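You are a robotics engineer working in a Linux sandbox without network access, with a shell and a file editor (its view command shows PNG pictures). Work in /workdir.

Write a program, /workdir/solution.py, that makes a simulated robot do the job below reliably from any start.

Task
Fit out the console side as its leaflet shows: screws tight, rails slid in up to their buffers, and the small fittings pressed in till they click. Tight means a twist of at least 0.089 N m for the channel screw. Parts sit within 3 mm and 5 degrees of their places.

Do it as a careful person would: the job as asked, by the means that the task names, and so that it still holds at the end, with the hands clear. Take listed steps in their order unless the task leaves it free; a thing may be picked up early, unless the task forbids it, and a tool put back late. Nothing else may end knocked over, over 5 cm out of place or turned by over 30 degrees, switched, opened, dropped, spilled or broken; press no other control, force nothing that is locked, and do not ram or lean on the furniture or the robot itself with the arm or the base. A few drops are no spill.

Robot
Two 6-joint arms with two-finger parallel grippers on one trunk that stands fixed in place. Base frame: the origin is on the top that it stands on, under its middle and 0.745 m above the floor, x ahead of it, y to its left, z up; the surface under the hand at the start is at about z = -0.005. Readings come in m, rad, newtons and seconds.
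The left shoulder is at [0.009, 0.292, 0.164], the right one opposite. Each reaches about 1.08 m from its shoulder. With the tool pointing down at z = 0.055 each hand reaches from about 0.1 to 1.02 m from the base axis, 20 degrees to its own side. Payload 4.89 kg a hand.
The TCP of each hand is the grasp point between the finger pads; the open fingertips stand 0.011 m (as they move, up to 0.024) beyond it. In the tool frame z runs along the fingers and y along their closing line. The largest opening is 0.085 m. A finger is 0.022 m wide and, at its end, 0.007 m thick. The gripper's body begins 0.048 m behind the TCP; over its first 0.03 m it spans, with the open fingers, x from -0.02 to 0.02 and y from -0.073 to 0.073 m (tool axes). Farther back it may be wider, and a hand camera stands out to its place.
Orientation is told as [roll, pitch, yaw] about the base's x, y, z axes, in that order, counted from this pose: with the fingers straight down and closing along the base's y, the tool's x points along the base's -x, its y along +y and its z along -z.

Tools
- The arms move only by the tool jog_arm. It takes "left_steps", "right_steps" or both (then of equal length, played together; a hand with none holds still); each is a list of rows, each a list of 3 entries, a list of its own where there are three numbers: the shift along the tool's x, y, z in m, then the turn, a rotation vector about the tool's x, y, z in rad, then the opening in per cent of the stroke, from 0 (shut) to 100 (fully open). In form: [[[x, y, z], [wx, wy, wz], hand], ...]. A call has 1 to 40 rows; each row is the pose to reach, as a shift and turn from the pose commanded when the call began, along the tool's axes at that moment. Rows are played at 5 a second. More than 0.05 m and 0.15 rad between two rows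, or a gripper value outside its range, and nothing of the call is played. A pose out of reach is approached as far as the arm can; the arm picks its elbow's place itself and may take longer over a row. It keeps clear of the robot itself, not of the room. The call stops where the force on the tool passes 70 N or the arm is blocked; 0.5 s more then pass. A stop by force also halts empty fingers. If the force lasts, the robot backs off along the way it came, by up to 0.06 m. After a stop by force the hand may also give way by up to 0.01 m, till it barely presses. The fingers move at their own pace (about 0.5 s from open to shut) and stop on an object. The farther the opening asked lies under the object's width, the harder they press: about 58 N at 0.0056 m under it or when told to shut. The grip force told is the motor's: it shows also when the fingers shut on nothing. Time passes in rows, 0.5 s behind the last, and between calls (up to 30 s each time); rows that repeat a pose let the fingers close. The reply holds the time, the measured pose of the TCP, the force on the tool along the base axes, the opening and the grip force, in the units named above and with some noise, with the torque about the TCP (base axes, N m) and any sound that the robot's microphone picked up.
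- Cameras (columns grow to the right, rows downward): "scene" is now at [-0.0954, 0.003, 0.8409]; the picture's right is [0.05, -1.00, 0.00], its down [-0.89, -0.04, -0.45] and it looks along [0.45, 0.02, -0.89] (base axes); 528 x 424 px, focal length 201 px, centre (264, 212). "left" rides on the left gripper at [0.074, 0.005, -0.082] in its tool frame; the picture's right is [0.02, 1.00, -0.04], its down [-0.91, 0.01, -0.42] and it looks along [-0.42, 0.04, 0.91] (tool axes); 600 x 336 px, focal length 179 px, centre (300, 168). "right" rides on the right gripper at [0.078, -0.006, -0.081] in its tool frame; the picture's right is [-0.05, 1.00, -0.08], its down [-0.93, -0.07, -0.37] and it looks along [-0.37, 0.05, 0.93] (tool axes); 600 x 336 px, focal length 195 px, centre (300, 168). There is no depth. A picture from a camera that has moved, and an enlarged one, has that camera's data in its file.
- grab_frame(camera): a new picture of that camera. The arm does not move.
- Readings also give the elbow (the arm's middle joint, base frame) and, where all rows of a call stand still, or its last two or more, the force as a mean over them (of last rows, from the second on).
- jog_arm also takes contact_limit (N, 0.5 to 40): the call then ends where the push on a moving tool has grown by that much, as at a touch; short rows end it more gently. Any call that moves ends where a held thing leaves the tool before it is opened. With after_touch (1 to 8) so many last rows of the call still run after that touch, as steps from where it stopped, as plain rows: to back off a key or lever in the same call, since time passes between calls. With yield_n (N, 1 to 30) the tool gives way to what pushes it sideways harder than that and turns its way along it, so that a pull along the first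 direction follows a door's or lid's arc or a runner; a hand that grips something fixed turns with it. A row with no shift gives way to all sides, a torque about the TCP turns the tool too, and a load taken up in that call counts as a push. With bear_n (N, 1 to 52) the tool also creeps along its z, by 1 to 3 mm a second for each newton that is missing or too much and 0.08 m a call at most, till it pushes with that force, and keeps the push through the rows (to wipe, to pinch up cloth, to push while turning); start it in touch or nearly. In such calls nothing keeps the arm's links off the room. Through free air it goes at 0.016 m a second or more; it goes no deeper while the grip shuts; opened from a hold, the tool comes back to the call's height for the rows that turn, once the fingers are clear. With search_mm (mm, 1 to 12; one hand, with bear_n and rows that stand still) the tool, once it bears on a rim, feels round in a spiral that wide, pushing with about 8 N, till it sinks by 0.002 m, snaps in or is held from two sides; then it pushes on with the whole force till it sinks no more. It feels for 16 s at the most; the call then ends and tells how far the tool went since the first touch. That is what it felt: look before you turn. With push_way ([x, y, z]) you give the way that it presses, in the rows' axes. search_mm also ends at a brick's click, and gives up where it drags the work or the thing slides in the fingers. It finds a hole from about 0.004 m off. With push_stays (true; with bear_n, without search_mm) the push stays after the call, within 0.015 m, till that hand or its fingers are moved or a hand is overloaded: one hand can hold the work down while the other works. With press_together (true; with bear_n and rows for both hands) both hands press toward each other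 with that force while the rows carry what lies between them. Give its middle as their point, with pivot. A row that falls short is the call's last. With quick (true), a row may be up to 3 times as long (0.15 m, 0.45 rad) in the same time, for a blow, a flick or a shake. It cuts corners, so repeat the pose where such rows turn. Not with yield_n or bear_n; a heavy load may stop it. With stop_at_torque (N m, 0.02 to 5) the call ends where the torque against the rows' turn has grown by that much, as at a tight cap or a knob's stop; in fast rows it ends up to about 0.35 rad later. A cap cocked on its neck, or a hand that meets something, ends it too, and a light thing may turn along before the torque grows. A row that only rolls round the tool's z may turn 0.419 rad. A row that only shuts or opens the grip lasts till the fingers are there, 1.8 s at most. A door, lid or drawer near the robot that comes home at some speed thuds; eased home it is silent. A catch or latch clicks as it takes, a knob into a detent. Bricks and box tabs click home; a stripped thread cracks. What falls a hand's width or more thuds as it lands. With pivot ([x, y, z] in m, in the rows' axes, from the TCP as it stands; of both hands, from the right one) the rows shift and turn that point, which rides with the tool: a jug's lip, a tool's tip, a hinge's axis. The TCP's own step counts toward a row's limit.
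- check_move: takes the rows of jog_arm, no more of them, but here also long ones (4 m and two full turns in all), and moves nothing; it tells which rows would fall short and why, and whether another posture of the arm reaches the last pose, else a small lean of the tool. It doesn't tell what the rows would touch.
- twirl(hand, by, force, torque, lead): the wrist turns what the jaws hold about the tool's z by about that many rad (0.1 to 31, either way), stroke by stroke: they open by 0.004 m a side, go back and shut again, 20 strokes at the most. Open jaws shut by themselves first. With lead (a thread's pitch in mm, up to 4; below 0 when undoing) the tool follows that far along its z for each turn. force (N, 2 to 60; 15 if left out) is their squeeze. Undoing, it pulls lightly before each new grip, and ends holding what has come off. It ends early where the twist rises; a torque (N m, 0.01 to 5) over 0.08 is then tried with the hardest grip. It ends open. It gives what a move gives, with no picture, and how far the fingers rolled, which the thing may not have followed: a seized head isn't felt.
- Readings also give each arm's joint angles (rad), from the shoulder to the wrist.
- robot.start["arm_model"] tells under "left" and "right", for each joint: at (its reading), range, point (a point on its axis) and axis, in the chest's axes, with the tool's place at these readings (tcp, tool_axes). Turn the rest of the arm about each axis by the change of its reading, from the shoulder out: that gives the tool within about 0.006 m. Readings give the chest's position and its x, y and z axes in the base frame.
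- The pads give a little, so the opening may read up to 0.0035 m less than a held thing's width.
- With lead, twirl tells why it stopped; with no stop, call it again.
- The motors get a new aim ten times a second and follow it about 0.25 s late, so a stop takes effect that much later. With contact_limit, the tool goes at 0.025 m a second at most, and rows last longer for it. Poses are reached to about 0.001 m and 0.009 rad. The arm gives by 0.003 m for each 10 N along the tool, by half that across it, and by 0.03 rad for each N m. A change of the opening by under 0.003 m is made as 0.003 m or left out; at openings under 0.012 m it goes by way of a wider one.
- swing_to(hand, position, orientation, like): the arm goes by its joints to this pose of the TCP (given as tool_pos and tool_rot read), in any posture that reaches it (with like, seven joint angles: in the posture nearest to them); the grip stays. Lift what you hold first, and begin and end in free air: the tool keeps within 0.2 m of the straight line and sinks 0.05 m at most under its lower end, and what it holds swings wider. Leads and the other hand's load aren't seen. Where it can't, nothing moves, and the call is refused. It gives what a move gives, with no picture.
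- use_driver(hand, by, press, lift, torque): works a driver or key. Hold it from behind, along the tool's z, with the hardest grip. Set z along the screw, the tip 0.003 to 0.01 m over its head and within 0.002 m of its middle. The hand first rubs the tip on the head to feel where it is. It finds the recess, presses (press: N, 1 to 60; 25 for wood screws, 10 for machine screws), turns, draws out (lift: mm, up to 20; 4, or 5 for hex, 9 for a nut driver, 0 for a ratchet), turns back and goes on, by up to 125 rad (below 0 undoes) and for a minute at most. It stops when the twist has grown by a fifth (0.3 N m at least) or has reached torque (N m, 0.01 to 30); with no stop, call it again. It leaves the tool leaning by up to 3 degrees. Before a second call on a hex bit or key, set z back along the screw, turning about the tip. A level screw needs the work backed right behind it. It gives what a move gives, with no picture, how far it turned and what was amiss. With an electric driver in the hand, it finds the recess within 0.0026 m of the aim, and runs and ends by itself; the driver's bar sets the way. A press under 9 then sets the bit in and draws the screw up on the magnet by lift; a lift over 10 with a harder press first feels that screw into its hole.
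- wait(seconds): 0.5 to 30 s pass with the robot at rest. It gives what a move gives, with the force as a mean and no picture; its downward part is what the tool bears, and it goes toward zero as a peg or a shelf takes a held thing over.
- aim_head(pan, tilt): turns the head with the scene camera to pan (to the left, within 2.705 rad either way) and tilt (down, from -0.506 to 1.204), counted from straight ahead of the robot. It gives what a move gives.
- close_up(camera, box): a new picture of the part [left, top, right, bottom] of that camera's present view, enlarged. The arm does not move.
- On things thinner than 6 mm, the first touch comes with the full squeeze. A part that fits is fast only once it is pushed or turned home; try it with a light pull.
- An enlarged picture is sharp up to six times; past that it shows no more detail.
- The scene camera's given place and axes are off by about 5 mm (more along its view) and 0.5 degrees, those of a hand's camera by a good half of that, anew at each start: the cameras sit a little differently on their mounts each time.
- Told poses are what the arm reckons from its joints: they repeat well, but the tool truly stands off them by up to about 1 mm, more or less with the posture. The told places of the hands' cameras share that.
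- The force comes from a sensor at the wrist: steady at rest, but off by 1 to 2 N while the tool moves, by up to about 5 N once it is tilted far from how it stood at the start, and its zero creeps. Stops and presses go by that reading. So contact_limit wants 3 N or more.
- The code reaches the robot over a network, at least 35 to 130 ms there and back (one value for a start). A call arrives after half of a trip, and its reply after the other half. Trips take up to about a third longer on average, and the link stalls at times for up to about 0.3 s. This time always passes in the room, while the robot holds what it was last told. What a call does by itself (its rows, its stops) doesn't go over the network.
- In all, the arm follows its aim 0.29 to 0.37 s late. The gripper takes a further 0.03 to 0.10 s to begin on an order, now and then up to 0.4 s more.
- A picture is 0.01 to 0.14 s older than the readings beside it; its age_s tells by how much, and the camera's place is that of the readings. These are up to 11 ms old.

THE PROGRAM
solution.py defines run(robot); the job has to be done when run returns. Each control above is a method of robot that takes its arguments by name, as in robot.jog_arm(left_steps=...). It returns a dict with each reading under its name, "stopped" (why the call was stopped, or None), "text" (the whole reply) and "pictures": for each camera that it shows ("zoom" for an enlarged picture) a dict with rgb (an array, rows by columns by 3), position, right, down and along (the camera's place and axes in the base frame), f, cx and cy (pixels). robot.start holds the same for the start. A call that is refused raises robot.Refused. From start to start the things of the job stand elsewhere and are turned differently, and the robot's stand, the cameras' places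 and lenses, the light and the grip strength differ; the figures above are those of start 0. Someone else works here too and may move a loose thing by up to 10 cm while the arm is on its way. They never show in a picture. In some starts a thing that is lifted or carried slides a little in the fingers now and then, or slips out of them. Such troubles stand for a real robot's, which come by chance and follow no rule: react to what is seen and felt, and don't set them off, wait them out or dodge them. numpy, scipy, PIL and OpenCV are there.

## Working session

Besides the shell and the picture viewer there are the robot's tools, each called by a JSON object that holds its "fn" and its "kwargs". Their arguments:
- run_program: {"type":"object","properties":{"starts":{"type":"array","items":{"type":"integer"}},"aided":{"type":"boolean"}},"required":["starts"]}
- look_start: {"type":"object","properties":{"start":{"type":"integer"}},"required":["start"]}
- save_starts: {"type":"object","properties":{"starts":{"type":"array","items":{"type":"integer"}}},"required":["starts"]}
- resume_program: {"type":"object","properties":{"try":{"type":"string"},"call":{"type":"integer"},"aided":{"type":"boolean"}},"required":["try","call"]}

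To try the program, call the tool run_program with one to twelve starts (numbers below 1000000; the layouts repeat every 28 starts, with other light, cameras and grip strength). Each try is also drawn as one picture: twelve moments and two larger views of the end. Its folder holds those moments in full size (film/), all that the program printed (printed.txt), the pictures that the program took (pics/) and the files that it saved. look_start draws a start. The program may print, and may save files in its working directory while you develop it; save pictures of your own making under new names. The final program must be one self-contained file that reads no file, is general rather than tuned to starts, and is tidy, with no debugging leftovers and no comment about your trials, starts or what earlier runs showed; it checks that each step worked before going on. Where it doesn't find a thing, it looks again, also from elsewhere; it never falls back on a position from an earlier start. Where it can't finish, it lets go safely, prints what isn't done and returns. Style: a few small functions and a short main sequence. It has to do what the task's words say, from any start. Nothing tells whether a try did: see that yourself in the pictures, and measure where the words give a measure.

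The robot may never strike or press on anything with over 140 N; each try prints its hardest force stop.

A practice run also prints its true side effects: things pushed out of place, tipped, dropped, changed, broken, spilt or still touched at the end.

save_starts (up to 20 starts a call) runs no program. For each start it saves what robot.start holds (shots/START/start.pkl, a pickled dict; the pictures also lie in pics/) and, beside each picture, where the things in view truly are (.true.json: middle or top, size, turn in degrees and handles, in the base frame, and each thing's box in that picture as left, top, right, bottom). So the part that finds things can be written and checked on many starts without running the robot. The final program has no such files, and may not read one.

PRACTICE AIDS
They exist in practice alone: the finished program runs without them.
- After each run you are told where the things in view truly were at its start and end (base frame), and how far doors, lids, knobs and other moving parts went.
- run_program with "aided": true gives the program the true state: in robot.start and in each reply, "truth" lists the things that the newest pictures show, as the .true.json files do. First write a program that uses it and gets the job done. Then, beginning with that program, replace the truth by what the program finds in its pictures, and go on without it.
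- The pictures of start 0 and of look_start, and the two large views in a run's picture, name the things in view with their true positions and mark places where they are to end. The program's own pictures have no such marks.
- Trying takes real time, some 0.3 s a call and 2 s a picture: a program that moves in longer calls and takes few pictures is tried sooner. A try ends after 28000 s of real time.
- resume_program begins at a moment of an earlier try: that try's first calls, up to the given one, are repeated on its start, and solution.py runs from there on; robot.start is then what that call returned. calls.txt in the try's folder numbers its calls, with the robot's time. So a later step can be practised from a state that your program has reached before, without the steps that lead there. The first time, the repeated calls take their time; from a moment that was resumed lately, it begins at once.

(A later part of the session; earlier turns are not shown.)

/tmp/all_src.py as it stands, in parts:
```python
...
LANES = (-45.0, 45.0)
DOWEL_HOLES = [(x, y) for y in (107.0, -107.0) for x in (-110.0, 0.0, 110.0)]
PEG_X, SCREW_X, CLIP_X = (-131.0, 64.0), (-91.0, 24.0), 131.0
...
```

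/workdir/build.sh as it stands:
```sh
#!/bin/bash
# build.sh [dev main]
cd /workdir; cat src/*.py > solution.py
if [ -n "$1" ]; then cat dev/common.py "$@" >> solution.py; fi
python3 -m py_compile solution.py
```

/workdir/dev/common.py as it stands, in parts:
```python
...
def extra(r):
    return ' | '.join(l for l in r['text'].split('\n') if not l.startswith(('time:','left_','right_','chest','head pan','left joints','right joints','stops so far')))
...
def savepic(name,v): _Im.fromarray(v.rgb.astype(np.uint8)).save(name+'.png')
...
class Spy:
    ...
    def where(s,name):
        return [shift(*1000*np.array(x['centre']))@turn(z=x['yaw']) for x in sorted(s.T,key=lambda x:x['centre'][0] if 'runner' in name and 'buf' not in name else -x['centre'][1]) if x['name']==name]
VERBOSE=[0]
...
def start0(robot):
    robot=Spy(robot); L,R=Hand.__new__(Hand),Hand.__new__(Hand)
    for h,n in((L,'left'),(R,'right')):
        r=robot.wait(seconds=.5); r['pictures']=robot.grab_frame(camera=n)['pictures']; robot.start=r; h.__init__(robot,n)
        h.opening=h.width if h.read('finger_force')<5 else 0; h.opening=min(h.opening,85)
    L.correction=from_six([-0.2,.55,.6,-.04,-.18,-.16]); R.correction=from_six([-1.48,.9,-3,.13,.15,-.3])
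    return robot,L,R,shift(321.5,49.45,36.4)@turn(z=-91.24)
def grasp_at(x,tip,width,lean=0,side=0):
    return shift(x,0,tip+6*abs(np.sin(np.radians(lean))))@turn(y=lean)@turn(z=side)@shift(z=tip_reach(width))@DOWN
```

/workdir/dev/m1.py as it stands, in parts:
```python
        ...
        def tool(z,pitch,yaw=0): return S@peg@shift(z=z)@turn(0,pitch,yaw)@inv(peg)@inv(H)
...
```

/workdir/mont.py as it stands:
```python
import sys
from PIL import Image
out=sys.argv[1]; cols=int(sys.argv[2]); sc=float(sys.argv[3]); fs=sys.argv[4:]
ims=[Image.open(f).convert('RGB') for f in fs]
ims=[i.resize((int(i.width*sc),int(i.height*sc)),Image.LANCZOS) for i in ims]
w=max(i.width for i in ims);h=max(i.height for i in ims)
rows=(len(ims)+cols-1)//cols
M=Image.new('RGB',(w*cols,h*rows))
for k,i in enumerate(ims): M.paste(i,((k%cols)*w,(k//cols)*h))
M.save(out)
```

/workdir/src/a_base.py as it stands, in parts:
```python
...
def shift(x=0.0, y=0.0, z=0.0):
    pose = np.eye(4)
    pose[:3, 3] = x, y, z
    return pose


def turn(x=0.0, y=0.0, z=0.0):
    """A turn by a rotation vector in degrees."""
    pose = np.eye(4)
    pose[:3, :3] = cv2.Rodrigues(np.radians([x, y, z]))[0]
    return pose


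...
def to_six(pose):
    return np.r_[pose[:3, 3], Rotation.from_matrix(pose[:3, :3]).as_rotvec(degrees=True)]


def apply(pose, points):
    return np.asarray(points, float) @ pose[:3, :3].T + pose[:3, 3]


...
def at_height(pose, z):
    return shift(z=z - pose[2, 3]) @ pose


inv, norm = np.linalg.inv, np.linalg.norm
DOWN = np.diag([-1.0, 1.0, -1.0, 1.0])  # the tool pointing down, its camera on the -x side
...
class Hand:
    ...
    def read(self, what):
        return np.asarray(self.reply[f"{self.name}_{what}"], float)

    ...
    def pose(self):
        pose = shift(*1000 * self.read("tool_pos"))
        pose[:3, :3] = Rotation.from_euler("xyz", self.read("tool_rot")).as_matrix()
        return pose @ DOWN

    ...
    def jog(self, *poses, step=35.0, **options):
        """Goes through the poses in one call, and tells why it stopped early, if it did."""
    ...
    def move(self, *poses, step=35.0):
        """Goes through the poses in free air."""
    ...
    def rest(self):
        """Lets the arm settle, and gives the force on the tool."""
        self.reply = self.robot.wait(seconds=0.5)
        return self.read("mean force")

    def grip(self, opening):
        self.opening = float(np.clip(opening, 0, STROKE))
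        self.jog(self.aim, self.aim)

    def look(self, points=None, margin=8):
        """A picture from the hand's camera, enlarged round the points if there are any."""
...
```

View /tmp/m.png

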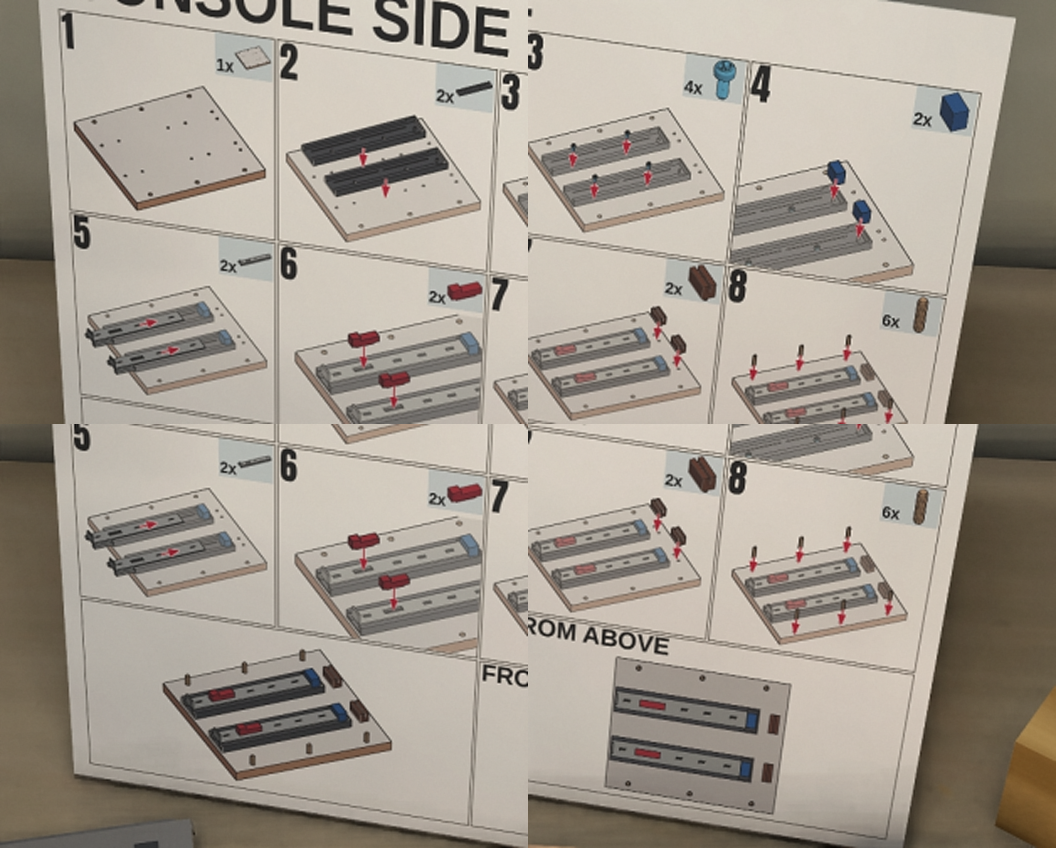

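```bash
cd /workdir && cat > dev/m3.py <<'E'
def run(robot):
    robot,L,R,PN=start0(robot); VERBOSE[0]=0; bench=36.4-42
    tip=shift(z=195)
    def scr(S,n=None): 
        v=L.look([S[:3,3]])
        if n: savepic(n,v)
        t=min([t for t in robot.now if 'channel screw' in t['name']],key=lambda t:norm(1000*np.array(t['centre'])[:2]-S[:2,3])); return t['centre'],t['yaw'],t['tilt']
    S=PN@shift(290,-71.3,-42+26); T=shift(*S[:3,3]+(0,0,6))@DOWN@inv(tip)
    R.move(shift(z=10)@T);R.move(T)
    R.jog(shift(z=-14)@T,contact_limit=3,step=1)
    R.jog(*[R.aim]*8,bear_n=6); print(extra(R.reply))
    for a in (20,20,20):
        R.jog(R.aim@turn(z=a),bear_n=6); print(extra(R.reply),R.read('contact_force'),to_six(inv(T)@R.pose),scr(S))
    R.jog(R.aim@turn(z=-5),bear_n=6)
    for dz in (2,2,4,4):
        R.jog(shift(z=dz)@R.aim,step=1); print(to_six(inv(T)@R.pose),scr(S,'s1'))
    R.move(shift(z=10)@T); R.move(shift(x=1.2)@T)
    r=robot.use_driver(hand='right',by=10,press=8,lift=15); print(extra(r)); R.reply=r; print(to_six(inv(T)@R.pose),r['time'],scr(S,'s2')); R.aim=R.pose
E
./build.sh dev/m3.py
```

```text
(no output)
```

{"fn": "resume_program", "kwargs": {"try": "018_start0", "call": 94, "aided": true}}

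```text
start 0: the program ran to its end; ended at 259 s after 27 calls; force stops 0; side effects: sp tools power is still touched; picture: runs/019_start0/film.png
truly, at the start (base frame, m): runner channel middle [0.22, 0.39, 0.007], turned -83.0 degrees; runner rail middle [0.395, 0.377, 0.017], turned -75.0 degrees; runner channel middle [0.287, 0.389, 0.007], turned -85.0 degrees; runner rail middle [0.462, 0.373, 0.017], turned -77.0 degrees; runner buffer middle [0.293, -0.17, 0.021], turned -91.0 degrees; release catch middle [0.336, -0.221, 0.016], turned -91.0 degrees; panel clip middle [0.291, -0.28, 0.016], turned -1.0 degrees; runner buffer middle [0.292, -0.21, 0.021], turned -90.0 degrees; release catch middle [0.334, -0.311, 0.016], turned -91.0 degrees; panel clip middle [0.289, -0.345, 0.016], turned -1.0 degrees; channel screw middle [0.245, -0.189, 0.013], turned -91.0 degrees; channel screw middle [0.244, -0.239, 0.013], turned -91.0 degrees; channel screw middle [0.242, -0.289, 0.013], turned -91.0 degrees; channel screw middle [0.241, -0.339, 0.013], turned -91.0 degrees; fluted dowel middle [0.202, -0.163, 0.014], turned -91.0 degrees; fluted dowel middle [0.201, -0.203, 0.014], turned -91.0 degrees
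truly, at the end (base frame, m): runner channel middle [0.277, 0.07, 0.04], turned -91.0 degrees; runner rail middle [0.395, 0.377, 0.017], turned -75.0 degrees; runner channel middle [0.367, 0.068, 0.04], turned -91.0 degrees; runner buffer middle [0.293, -0.17, 0.021], turned -91.0 degrees; release catch middle [0.336, -0.221, 0.016], turned -91.0 degrees; panel clip middle [0.291, -0.28, 0.016], turned -1.0 degrees; runner buffer middle [0.292, -0.21, 0.021], turned -90.0 degrees; release catch middle [0.334, -0.311, 0.016], turned -91.0 degrees; panel clip middle [0.289, -0.345, 0.016], turned -1.0 degrees; channel screw middle [0.245, -0.189, 0.013], turned -91.0 degrees; channel screw middle [0.243, -0.24, 0.013], turned 149.0 degrees; channel screw middle [0.242, -0.289, 0.013], turned -91.0 degrees; channel screw middle [0.241, -0.339, 0.013], turned -91.0 degrees; fluted dowel middle [0.202, -0.163, 0.014], turned -91.0 degrees; fluted dowel middle [0.201, -0.203, 0.014], turned -91.0 degrees; fluted dowel middle [0.2, -0.243, 0.014], turned -91.0 degrees

 [0.1 0.3 0.6] [-0.06 -0.26  8.9  -0.02  0.11 20.11] ([0.244, -0.239, 0.012], -171.0, 0)
 [0.2 0.2 3.4] [-0.36 -0.16  8.9  -0.04  0.11 39.88] ([0.244, -0.239, 0.012], 107.0, 0)
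 [ 0.2 -0.2  3.3] [ 0.34 -0.16  8.9  -0.16  0.04 59.87] ([0.244, -0.239, 0.012], -45.0, 0)
[ 0.24 -0.06  8.8  -0.05  0.11 54.89] ([0.244, -0.239, 0.013], -177.0, 0)
[ 0.24 -0.16  6.5  -0.05  0.11 54.89] ([0.244, -0.239, 0.013], -177.0, 0)
[ 0.14 -0.16  2.4  -0.16  0.05 54.89] ([0.244, -0.239, 0.013], -177.0, 0)
[ 0.34  0.14 -1.7  -0.05  0.11 54.89] ([0.244, -0.239, 0.013], -177.0, 0)
turned: 0.0 | stopped: the bit has found no recess
[ 1.74 -2.76  5.6  -0.11  0.06  0.  ] 258.4 ([0.243, -0.24, 0.013], 149.0, 12)
```

```bash
cd /workdir
cat > dev/m4.py <<'E'
def run(robot):
    robot,L,R,PN=start0(robot); VERBOSE[0]=1; bench=36.4-42
    def scr(S,n=None): 
        v=L.look([S[:3,3]])
        if n: savepic(n,v)
        t=min([t for t in robot.now if 'channel screw' in t['name']],key=lambda t:norm(1000*np.array(t['centre'])[:2]-S[:2,3]),default=None)
        return t and (apply(inv(S),1000*np.array(t['centre'])),t['yaw'],t['tilt'])
    seats=[PN@shift(x,y) for y in LANES for x in SCREW_X]
    for k,S in enumerate(seats):
        P=PN@shift(240+50*k,-71.3,-42+10.4)   # screw tip
        g=grasp_at(0,10,9,0,90); G=P@g
        L.opening=20; L.move(shift(z=70)@G); L.move(shift(z=20)@G); L.jog(G,contact_limit=8,step=4); L.grip(13); L.grip(0); g=inv(P)@L.pose; g[:2,3]=0
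        L.move(shift(z=10)@G,step=3); L.move(shift(z=70)@G,shift(z=30)@S@g); L.move(shift(z=7)@S@g,step=8); L.rest(); print(L.width,scr(S,'a%d'%k))
        L.jog(shift(z=-6)@S@g,contact_limit=4,step=1.5); print(to_six(inv(S)@L.pose@inv(g)))
        if k%2: L.jog(*[L.aim]*5,bear_n=10); print(to_six(inv(S)@L.pose@inv(g)))
        L.grip(20); L.move(shift(z=30)@S@g); print(scr(S,'b%d'%k))
    L.opening=85; L.move(shift(330,260,200)@turn(z=-90)@turn(y=-50)@DOWN)
    R.move(shift(430,-266,330)@DOWN); R.look()
    D=robot.where('electric cross screwdriver')[0]
    G=at_height(D,bench+226-25)@turn(z=90)@DOWN
    R.opening=62; R.move(shift(z=60)@G); R.jog(G,contact_limit=10,step=5); R.grip(46); R.grip(0)
    R.move(shift(z=85)@G,step=10); R.move(shift(380,-200,290)@DOWN,step=20); tip=shift(z=195)
    for k,S in enumerate(seats):
        T=shift(*S[:3,3]+(0,0,20))@DOWN@inv(tip)
        R.move(shift(z=20)@T,step=20); R.move(T,step=5); t=R.reply['time']
        r=robot.use_driver(hand='right',by=100,press=25 if k<2 else 12,lift=4); print(extra(r)); R.reply=r; print(to_six(inv(T)@R.pose),r['time']-t); R.aim=R.pose
        R.move(shift(z=20)@T); print(scr(S,'c%d'%k))
E
./build.sh dev/m4.py
```

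```text
(no output)
```

{"fn": "resume_program", "kwargs": {"try": "015_start0", "call": 53, "aided": true}}

```text
start 0: the program ran to its end; ended at 329 s after 93 calls; force stops 0; side effects: sp tools power is still touched; picture: runs/020_start0/film.png
truly, at the start (base frame, m): runner channel middle [0.22, 0.39, 0.007], turned -83.0 degrees; runner rail middle [0.395, 0.377, 0.017], turned -75.0 degrees; runner channel middle [0.287, 0.389, 0.007], turned -85.0 degrees; runner rail middle [0.462, 0.373, 0.017], turned -77.0 degrees; runner buffer middle [0.293, -0.17, 0.021], turned -91.0 degrees; release catch middle [0.336, -0.221, 0.016], turned -91.0 degrees; panel clip middle [0.291, -0.28, 0.016], turned -1.0 degrees; runner buffer middle [0.292, -0.21, 0.021], turned -90.0 degrees; release catch middle [0.334, -0.311, 0.016], turned -91.0 degrees; panel clip middle [0.289, -0.345, 0.016], turned -1.0 degrees; channel screw middle [0.245, -0.189, 0.013], turned -91.0 degrees; channel screw middle [0.244, -0.239, 0.013], turned -91.0 degrees; channel screw middle [0.242, -0.289, 0.013], turned -91.0 degrees; channel screw middle [0.241, -0.339, 0.013], turned -91.0 degrees; fluted dowel middle [0.202, -0.163, 0.014], turned -91.0 degrees; fluted dowel middle [0.201, -0.203, 0.014], turned -91.0 degrees
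truly, at the end (base frame, m): runner channel middle [0.277, 0.071, 0.04], turned -91.0 degrees; runner rail middle [0.395, 0.377, 0.017], turned -75.0 degrees; runner channel middle [0.367, 0.069, 0.04], turned -91.0 degrees; runner rail middle [0.462, 0.373, 0.017], turned -77.0 degrees; runner buffer middle [0.293, -0.17, 0.021], turned -91.0 degrees; release catch middle [0.336, -0.221, 0.016], turned -91.0 degrees; panel clip middle [0.291, -0.28, 0.016], turned -1.0 degrees; runner buffer middle [0.292, -0.21, 0.021], turned -90.0 degrees; release catch middle [0.334, -0.311, 0.016], turned -91.0 degrees; panel clip middle [0.289, -0.345, 0.016], turned -1.0 degrees; channel screw middle [0.279, 0.141, 0.035], turned -131.0 degrees; channel screw middle [0.276, 0.026, 0.035], turned -133.0 degrees; channel screw middle [0.369, 0.139, 0.035], turned -133.0 degrees; channel screw middle [0.366, 0.024, 0.035], turned -134.0 degrees; fluted dowel middle [0.202, -0.163, 0.014], turned -91.0 degrees; fluted dowel middle [0.201, -0.203, 0.014], turned -91.0 degrees
truly, parts that move: way bar (green end pushed in: it drives in; red: o slides from -5 (shut) to 5 (open) mm: 5 at the start, 5 to 5 on the way, 5 at the end
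-0.8  0.   0.   0.2] F [0.4 0.9 1. ] w 19.4 {'contact_limit': 8} 
 #23 l [ 243.9 -239.    40.1  178.5] e [ 0.  -0.1 -1.3  0.   0.   0.2] F [0.3 0.7 0.8] w 8.3  
8.3 (array([ 0.43,  0.02, 15.6 ]), -91.0, 1)
 #29 l [276.3  26.3  71.3 178.5] e [-0.3 -0.1 -5.6  0.1  0.   0. ] F [0.2 0.8 0.1] w 8.3 {'contact_limit': 4} stopped in row 8 (left hand): touch
[ 0.19  0.31 -0.4  -0.   -0.11  0.  ]
[ 0.12  0.38 -0.4   0.11 -0.   -0.  ]
 #32 l [276.2  27.   97.9 178.5] e [-0.2  0.6  3.8  0.2  0.2 -0. ] F [ 0.2  0.3 -0.2] w 19.4  
(array([0.43, 0.02, 7.6 ]), -92.0, 0)
 #35 l [ 241.3 -289.2  108.1  178.5] e [ 1.6 -0.3  0.7 -0.1 -0.2  0.2] F [ 0.4  1.2 -0.3] w 19.4  
 #37 l [ 242.5 -288.9   38.6  178.5] e [ 0.4  0.   0.2  0.  -0.2  0.2] F [0.7 0.2 0.1] w 19.4 {'contact_limit': 8} 
9.4 (array([ 0.46, -0.45, 14.6 ]), -91.0, 2)
 #45 l [368.2 139.2  69.9 178.5] e [ 0.2 -0.3 -5.8  0.   0.   0. ] F [ 0.5  1.6 -0.2] w 9.4 {'contact_limit': 4} stopped in row 7 (left hand): touch
[ 0.26 -0.25 -0.2   0.   -0.   -0.  ]
(array([ 0.46, -0.45,  7.6 ]), -91.0, 0)
 #51 l [ 241.3 -339.    39.2  178.5] e [ 0.5 -0.1 -0.4  0.  -0.2  0.2] F [ 0.7  0.7 -0.5] w 19.4 {'contact_limit': 8} 
9.4 (array([ 0.48,  0.04, 14.6 ]), -91.0, 0)
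 #59 l [365.7  24.5  70.9 178.5] e [ 0.2  0.  -6.1  0.   0.   0. ] F [0.  1.  1.2] w 9.4 {'contact_limit': 4} stopped in row 7 (left hand): touch
[-0.01 -0.27  0.1   0.   -0.   -0.  ]
[-0.11 -0.37  0.1   0.   -0.   -0.  ]
 #62 l [366.5  23.9  97.6 178.5] e [-0.5 -0.6  3.2  0.   0.   0. ] F [ 0.8  0.  -1.3] w 19.4  
(array([0.48, 0.04, 7.6 ]), -91.0, 0)
 #69 r [ 456.6 -265.3  195.3  148.8] e [-0.2  0.9  0.1 -0.1 -0.1  0.2] F [0.  0.1 0.4] w 61.9 {'contact_limit': 10} 
heard: click | turned: 0.0 | stopped: the twist has grown
[ 4.38 -2.6  16.2  -0.87 -0.96 -1.38] 27.69999999999999
(array([ 0.41, -0.47, -1.4 ]), -132.0, 0)
 #80 r [274.8  26.1 252.2 180. ] e [ 1.2 -0.3 -0.8  0.  -0.3  0. ] F [-0.1  0.  -3.1] w 42.1  
heard: click | turned: 0.0 | stopped: the twist has grown
[-1.31  0.17 16.5  -0.11  0.63 -1.2 ] 26.99999999999997
(array([ 0.43,  0.02, -1.4 ]), -134.0, 0)
heard: click | turned: 0.0 | stopped: the twist has grown
[ 1.86  0.55 16.7   0.11 -0.4  -1.2 ] 26.299999999999955
(array([ 0.46, -0.45, -1.4 ]), -133.0, 0)
heard: click | turned: 0.0 | stopped: the twist has grown
[ 0.87  0.12 16.5  -0.12 -0.17 -1.32] 23.30000000000001
 #92 r [365.4  23.5 272.3 180. ] e [ 0.6 -1.  -0.9 -0.2 -0.1 -0. ] F [ 0.1  0.4 -3.3] w 42.1  
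(array([ 0.48,  0.04, -1.4 ]), -134.0, 0)
```

```bash
cd /workdir
tail -1 runs/020_start0/calls.txt; cat > dev/m5.py <<'E'
def run(robot):
    robot,L,R,PN=start0(robot); VERBOSE[0]=0; bench=36.4-42
    def tru(name,S,n=None): 
        v=L.look([S[:3,3]],60)
        if n: savepic(n,v)
        t=min([t for t in robot.now if name in t['name']],key=lambda t:norm(1000*np.array(t['centre'])[:2]-S[:2,3]),default=None)
        return t and (apply(inv(S),1000*np.array(t['centre'])).round(1).tolist(),t['yaw'],t['tilt'],t['foot_top_z'])
    tip=shift(z=195); S=PN@shift(24,45); T=shift(*S[:3,3]+(0,0,10))@DOWN@inv(tip)
    R.move(T,step=8); R.jog(shift(z=-9)@T,contact_limit=3,step=1.5)
    for k in range(2): R.jog(*[R.aim]*6,bear_n=15); print(extra(R.reply),R.read('ft_torque'),R.read('contact_force'),to_six(inv(T)@R.pose))
    R.move(shift(z=30)@T)
    G=shift(456.6,-265.3,195.3)@turn(z=-31.2)@DOWN
    R.move(shift(380,-200,290)@DOWN,shift(z=85)@G,step=20); print(R.jog(G,contact_limit=6,step=5)); R.grip(62); R.move(shift(z=80)@G); R.move(shift(400,-300,420)@DOWN,shift(340,-170,660)@DOWN)
    def fit(name,P,S,tipz,w,side,depth):
        g=grasp_at(0,tipz,w,0,side); G=P@g; now=lambda: to_six(inv(S)@L.pose@inv(g)).round(1)
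        L.opening=w+12; L.move(at_height(G,130)); L.move(shift(z=20)@G); L.jog(G,contact_limit=8,step=4); L.grip(w+3); L.grip(0); g[2,3]=(inv(P)@L.pose)[2,3]; print(name,L.width,extra(L.reply))
        L.move(shift(z=14)@G,step=4); L.move(at_height(G,130),at_height(S@g,130)); L.move(shift(z=depth+4)@S@g,step=12)
        L.jog(shift(z=-3)@S@g,contact_limit=4,step=1.5); print(' touch',now()[:3])
        if now()[2]>depth-1: L.jog(L.aim,L.aim,bear_n=10,search_mm=3); print(' search',now(),extra(L.reply))
        for f in (20,35,50):
            L.jog(*[L.aim]*6,bear_n=f); print(' ',f,now()[:3],L.read('contact_force'),extra(L.reply))
            if 'click' in L.reply['text']: break
        L.grip(w+8); L.move(at_height(S@g,130)); print(' ',tru(name,S))
    L.move(shift(300,-100,150)@turn(z=-90)@DOWN); L.look()
    for B,lane in zip(robot.where('runner buffer'),LANES): fit('buffer',at_height(B,bench+16),PN@shift(92,lane,2.5),13,26,0,6)
    L.move(shift(420,340,150)@turn(z=-90)@DOWN); L.look()
    for C,lane in zip(robot.where('runner rail'),LANES):
        C=at_height(C,bench+9); g=grasp_at(-25,1,38); G=C@g; S=PN@shift(-30,lane,3); now=lambda: to_six(inv(S)@L.pose@inv(g)).round(1)
        L.opening=52; L.move(at_height(G,130)); L.move(shift(z=20)@G); L.jog(G,contact_limit=8,step=4); L.grip(41); L.grip(0)
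        L.move(at_height(G,100),step=15); L.move(at_height(S@shift(-240)@g,100),step=20); L.move(S@shift(-240)@g,step=10); print(L.width,now(),tru('rail',S,'r%d'%lane))
        L.jog(S@shift(-108)@g,contact_limit=10,step=5); print(now(),L.read('contact_force'),extra(L.reply)[:60])
        L.grip(50); L.move(shift(z=35)@L.aim); L.grip(0)
        p=grasp_at(-114-11,2,0); L.move(S@shift(-120,0,35)@p); L.move(S@shift(-120)@p,step=10)
        for lim in (10,20):
            L.jog(S@shift(8)@p,contact_limit=lim,step=5); print(to_six(inv(S)@L.pose@inv(p)),L.read('contact_force'),extra(L.reply)[:60])
        L.move(S@shift(-10)@p); L.move(S@shift(-10,0,80)@p); print(tru('rail',S))
    for u,lane in zip((270,360),LANES): fit('catch',PN@shift(u,20.3,-26),PN@shift(-80,lane,14.8),2,12,0,4)
    for u,lane in zip((330,395),LANES): fit('clip',PN@shift(u,-23.4,-26),PN@shift(131,lane,0)@turn(z=90),6,16,0,8)
    for k in range(2): fit('dowel',PN@shift(215+40*k,-115,-26),PN@shift(*DOWEL_HOLES[k]),5,8,0,12)
    L.move(shift(320,30,150)@turn(z=-90)@DOWN);savepic('end',L.look())
E
./build.sh dev/m5.py
```

```text
146 328.7 s close_up
```

{"fn": "resume_program", "kwargs": {"try": "020_start0", "call": 146, "aided": true}}

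```text
start 0: the program ran to its end; ended at 657 s after 193 calls; force stops 0; side effects: none; picture: runs/021_start0/film.png
truly, at the start (base frame, m): runner channel middle [0.22, 0.39, 0.007], turned -83.0 degrees; runner rail middle [0.395, 0.377, 0.017], turned -75.0 degrees; runner channel middle [0.287, 0.389, 0.007], turned -85.0 degrees; runner rail middle [0.462, 0.373, 0.017], turned -77.0 degrees; runner buffer middle [0.293, -0.17, 0.021], turned -91.0 degrees; release catch middle [0.336, -0.221, 0.016], turned -91.0 degrees; panel clip middle [0.291, -0.28, 0.016], turned -1.0 degrees; runner buffer middle [0.292, -0.21, 0.021], turned -90.0 degrees; release catch middle [0.334, -0.311, 0.016], turned -91.0 degrees; panel clip middle [0.289, -0.345, 0.016], turned -1.0 degrees; channel screw middle [0.245, -0.189, 0.013], turned -91.0 degrees; channel screw middle [0.244, -0.239, 0.013], turned -91.0 degrees; channel screw middle [0.242, -0.289, 0.013], turned -91.0 degrees; channel screw middle [0.241, -0.339, 0.013], turned -91.0 degrees; fluted dowel middle [0.202, -0.163, 0.014], turned -91.0 degrees; fluted dowel middle [0.201, -0.203, 0.014], turned -91.0 degrees
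truly, at the end (base frame, m): runner channel middle [0.277, 0.071, 0.04], turned -91.0 degrees; runner rail middle [0.278, 0.08, 0.052], turned -91.0 degrees; runner channel middle [0.367, 0.069, 0.04], turned -91.0 degrees; runner rail middle [0.368, 0.078, 0.052], turned -91.0 degrees; runner buffer middle [0.275, -0.042, 0.05], turned -91.0 degrees; release catch middle [0.279, 0.13, 0.056], turned -91.0 degrees; panel clip middle [0.274, -0.081, 0.042], turned 88.0 degrees; runner buffer middle [0.365, -0.044, 0.05], turned -91.0 degrees; release catch middle [0.369, 0.128, 0.056], turned -91.0 degrees; panel clip middle [0.364, -0.083, 0.042], turned 89.0 degrees; fluted dowel middle [0.431, 0.157, 0.039], turned -91.0 degrees; fluted dowel middle [0.429, 0.047, 0.039], turned -91.0 degrees; console side middle [0.322, 0.049, 0.028], turned -91.0 degrees; cross screwdriver middle [0.499, -0.192, 0.096], turned -121.0 degrees; console side leaflet middle [0.601, 0.111, 0.127], turned -99.0 degrees; electric cross screwdriver middle [0.454, -0.267, 0.153], turned -118.0 degrees
truly, parts that move: electric cross screwdriver shaft turns from 0 (shut) to 360 (open) degrees: -7520.6 at the start, -7520.6 to -7520.6 on the way, -7520.6 at the end; way bar (green end pushed in: it drives in; red: o slides from -5 (shut) to 5 (open) mm: 5 at the start, 5 to 5 on the way, 5 at the end
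 [ 0.2 -0.  -0.1] [-4.8  8.9 33.6] heard: snap
  50 [ 0.8  0.2 -1.7] [-7.7 13.  51.3] 
  ([0.4, 0.5, 11.1], -91.0, 0, [0.039, 0.06])
buffer 25.9 
 touch [ 0.1 -0.1  1.4]
  20 [0.9 0.2 0.9] [-0.3  5.5 21.4] 
  35 [0.6 0.4 0.1] [-3.8  8.5 36.3] heard: snap
  50 [ 0.9  0.4 -1.8] [-6.4 11.1 50.6] 
  ([0.5, 0.5, 11.1], -91.0, 0, [0.039, 0.06])
37.400000000000006 [-240.4   -0.1    0.7   -0.1   -0.     0.1] ([-239.6, -0.3, 14.6], -91.0, 0, [0.04, 0.067])
[-108.8    0.3    0.3   -0.1   -0.1    0.1] [ 0.3  1.7 -3.8] 
[0.89 0.11 0.47 0.   0.   0.03] [ 1.6  2.7 -0.3] stopped in row 26 (left hand): the force on the tool changed
[ 0.77  1.01 -0.03 -0.    0.23  0.25] [ 0.7  3.1 -0.7] stopped in row 2 (left hand): the force on the tool changed 
([0.4, 0.8, 12.6], -91.0, 0, [0.039, 0.065])
37.400000000000006 [-240.1   -0.9    0.3   -0.     0.1    0. ] ([0.4, -89.2, 12.6], -91.0, 0, [0.039, 0.065])
[-108.2   -0.8    0.4    0.    -0.3    0. ] [ 2.2  2.2 -0.4] 
[ 0.82 -0.22  0.84  0.11 -0.17  0.03] [-0.6  2.2 -0.9] stopped in row 26 (left hand): the force on the tool changed
[ 0.72 -0.07 -0.06  0.11  0.29  0.14] [ 0.5  2.9 -0.6] stopped in row 2 (left hand): the force on the tool changed 
([0.5, -0.1, 12.6], -91.0, 0, [0.039, 0.065])
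catch 11.9 
 touch [-0.1 -0.   0.9]
  20 [ 0.1 -0.  -0.8] [-4.   4.  19.6] heard: snap
  35 [ 0.1  0.2 -0.9] [-4.5  6.4 33.5] 
  50 [ 0.1  0.5 -0.9] [-7.8  8.9 50.4] 
  ([0.4, 0.8, 4.8], -91.0, 0, [0.047, 0.065])
catch 11.9 
 touch [-0.5 -0.2  1.1]
  20 [-0.1  0.5 -0.3] [-0.6  3.2 20.6] heard: snap
  35 [ 0.1  0.6 -0.4] [-4.6  5.4 37.5] 
  50 [ 0.3  0.8 -0.4] [-7.8  7.1 50.7] 
  ([0.4, 0.8, 4.8], -91.0, 0, [0.047, 0.065])
clip 15.8 
 touch [-0.1 -0.5  7. ]
  20 [-0.2 -0.2  0.3] [-2.7  4.6 18.3] heard: snap
  35 [-0.1 -0.3  0.2] [-5.3  8.3 32.8] 
  50 [-0.  -0.3  0.2] [-7.7 12.2 50. ] 
  ([0.3, -0.4, 5.6], 88.0, 0, [0.029, 0.055])
clip 15.8 
 touch [-0.   0.4  7. ]
  20 [-0.3 -0.1 -0.2] [-5.4  4.6 19.3] heard: snap
  35 [ 0.  -0.  -0.2] [-5.8  8.4 35.6] 
  50 [ 0.  -0.2 -0.3] [-9.1 12.1 50.2] 
  ([0.4, -0.5, 5.6], 89.0, 0, [0.029, 0.055])
dowel 7.9 
 touch [0.8 0.2 9.4]
  20 [0.7 0.3 4.8] [-0.4 -0.4 19. ] 
  35 [ 0.8  0.4 -4. ] [-3.4 -0.1 27.6] heard: snap
  50 [ 0.5  0.3 -5.1] [-8.7  1.8 47.4] 
  ([0.1, 0.1, 2.6], -91.0, 0, [0.024, 0.054])
dowel 7.9 
 touch [0.2 0.6 9.8]
  20 [0.1 0.4 3.8] [-3.1  2.5 17.5] 
  35 [ 0.6  0.5 -4.6] [-5.8  1.9 30.5] heard: snap
  50 [ 0.7  0.5 -4.7] [-10.4   4.9  50.8] 
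  ([0.1, 0.5, 2.6], -91.0, 1, [0.024, 0.054])
```

```bash
cd /workdir && head -7 runs/021_start0/printed.txt
cd runs/021_start0; python3 ../../mont.py /tmp/m.png 2 1.2 r-45.png end.png
```

```text
heard: click [-0.16  0.3   0.07] [-1.  -0.8 12.9] [-0.53  0.22  6.   -0.11  0.23 -0.11]
 [ 0.09 -0.05  0.04] [ 0.5  0.1 10.1] [-0.63  0.62  6.    0.11  0.11 -0.11]
stopped in row 9 (right hand): the force on the tool changed by as much as was asked; the commanded pose now lies on the row's line, as far along as the tool got
buffer 25.9 
 touch [ 0.2 -0.4  1.5]
  20 [0.5 0.3 1.2] [-0.4  3.7 20.1] 
  35 [ 0.2 -0.  -0.1] [-4.8  8.9 33.6] heard: snap
```

View /tmp/m.png

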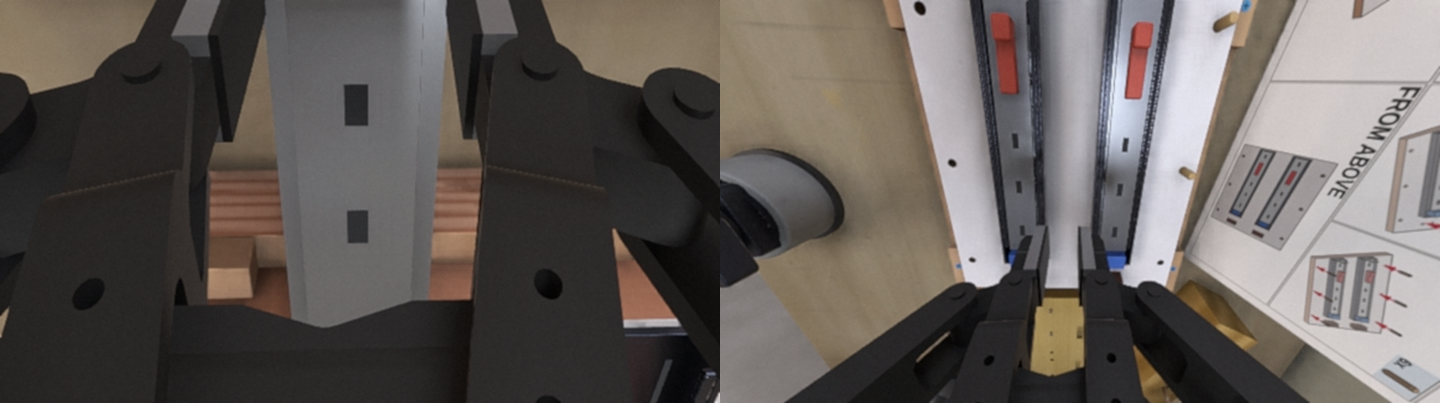

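```bash
cd /workdir && cat > /tmp/w.py <<'E'
exec(open('/workdir/dev/off.py').read())
for i in range(20):
    T=[]
    for g in glob.glob(f'shots/{i}/pics/*.true.json'):
        t=json.load(open(g)); T+=t['things'] if isinstance(t,dict) else t
    def W(n): return sorted({tuple(1000*np.array(t['centre']))+(t['yaw'],) for t in T if t['name']==n},key=lambda c:-c[1])
    c=W('release catch')
    P=shift(c[0][0],c[0][1],36)@turn(z=c[0][3])@shift(-270,-20.3)
    f=lambda n:' '.join('%d,%d,%d'%(*apply(inv(P),x[:3])[:2],x[3]-c[0][3]) for x in sorted(W(n)))
    print(i,'L',f('console side leaflet'),'| B',f('tool block'),'| C',f('runner channel'),'| R',f('runner rail'),'| b',f('runner buffer'))
    if i==4: print([t for t in T if 'leaflet' in t['name']][0])
E
python3 /tmp/w.py
```

```text
0 L  | B  | C -338,-106,8 -339,-39,6 | R -328,68,16 -326,135,14 | b 259,-23,1 219,-23,0
1 L  | B 304,236,-38 | C -326,-129,4 -333,-37,-3 | R -333,36,-8 -334,114,6 | b 286,-34,5 246,-20,7
2 L  | B  | C -329,-102,0 -336,-38,-2 | R -336,44,0 -314,117,4 | b 260,-19,1 219,0,18
3 L -98,313,0 | B  | C -334,-118,-8 -325,-28,-1 | R -334,35,0 -361,147,-15 | b 218,-40,-14 259,-21,-12
4 L -85,296,-5 | B 364,117,15 | C -328,-89,6 -331,-19,2 | R -330,48,6 -377,125,25 | b 218,-39,1 259,-22,-8
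{'name': 'console side leaflet', 'centre': [0.584, 0.176, 0.124], 'size': [0.42, 0.193, 0.265], 'yaw': -92.0, 'tilt': 0, 'foot_top_z': [-0.009, 0.257], 'box': [196, 67, 326, 175]}
5 L -100,275,4 | B 345,163,-11 | C -323,-133,3 -311,-21,3 | R -369,54,11 -316,127,2 | b 283,-25,10 230,-23,11
6 L -95,260,-3 | B  | C -325,-127,-4 -316,-29,-3 | R -334,45,5 -335,117,5 | b 245,-32,-11 219,4,5
7 L  | B  | C -324,-132,0 -335,-35,3 | R -336,56,8 -331,121,1 | b 250,-27,1 283,-31,2
8 L  | B  | C -333,-121,-2 -335,-30,0 | R -337,45,-2 -352,144,-6 | b 281,-18,-13 230,-11,16
9 L -124,281,2 | B  | C -329,-119,11 -332,-41,4 | R -330,37,6 -327,123,-12 | b 220,-24,-5 261,-17,-26
10 L -131,290,-2 | B 328,189,-21 | C -329,-132,-6 -322,-25,1 | R -329,40,6 -313,150,1 | b 281,-23,6 229,-10,1
11 L -87,290,6 | B  | C -323,-119,-7 -336,-27,6 | R -337,50,11 -317,142,-7 | b 256,-21,-8 211,-3,-9
12 L  | B  | C -334,-112,-6 -337,-30,-7 | R -327,53,-2 -334,127,-2 | b 245,-24,-11 207,-6,6
13 L -71,305,0 | B 270,249,-15 | C -327,-127,-8 -328,-38,3 | R -337,43,9 -315,130,-11 | b 270,-23,0 209,-25,-11
14 L  | B  | C -324,-123,-19 -330,-21,-12 | R -354,71,4 -366,127,5 | b 253,-17,-8 222,1,-9
15 L -46,286,7 | B  | C -323,-124,14 -334,-38,8 | R -337,50,-4 -327,132,-7 | b 241,-31,6 211,7,-22
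16 L -103,263,0 | B  | C -331,-127,7 -334,-49,6 | R -360,64,2 -328,125,1 | b 254,-34,-1 208,-8,-8
17 L  | B  | C -328,-97,2 -332,-18,-1 | R -329,47,1 -328,128,9 | b 253,-20,-42 207,2,2
18 L  | B  | C -330,-121,-5 -330,-29,0 | R -320,37,4 -323,119,-7 | b 231,-26,-5 270,-23,0
19 L -115,271,7 | B 281,195,19 | C -319,-108,-1 -323,-26,-7 | R -316,46,-1 -325,106,2 | b 210,-19,0 249,-16,11
```

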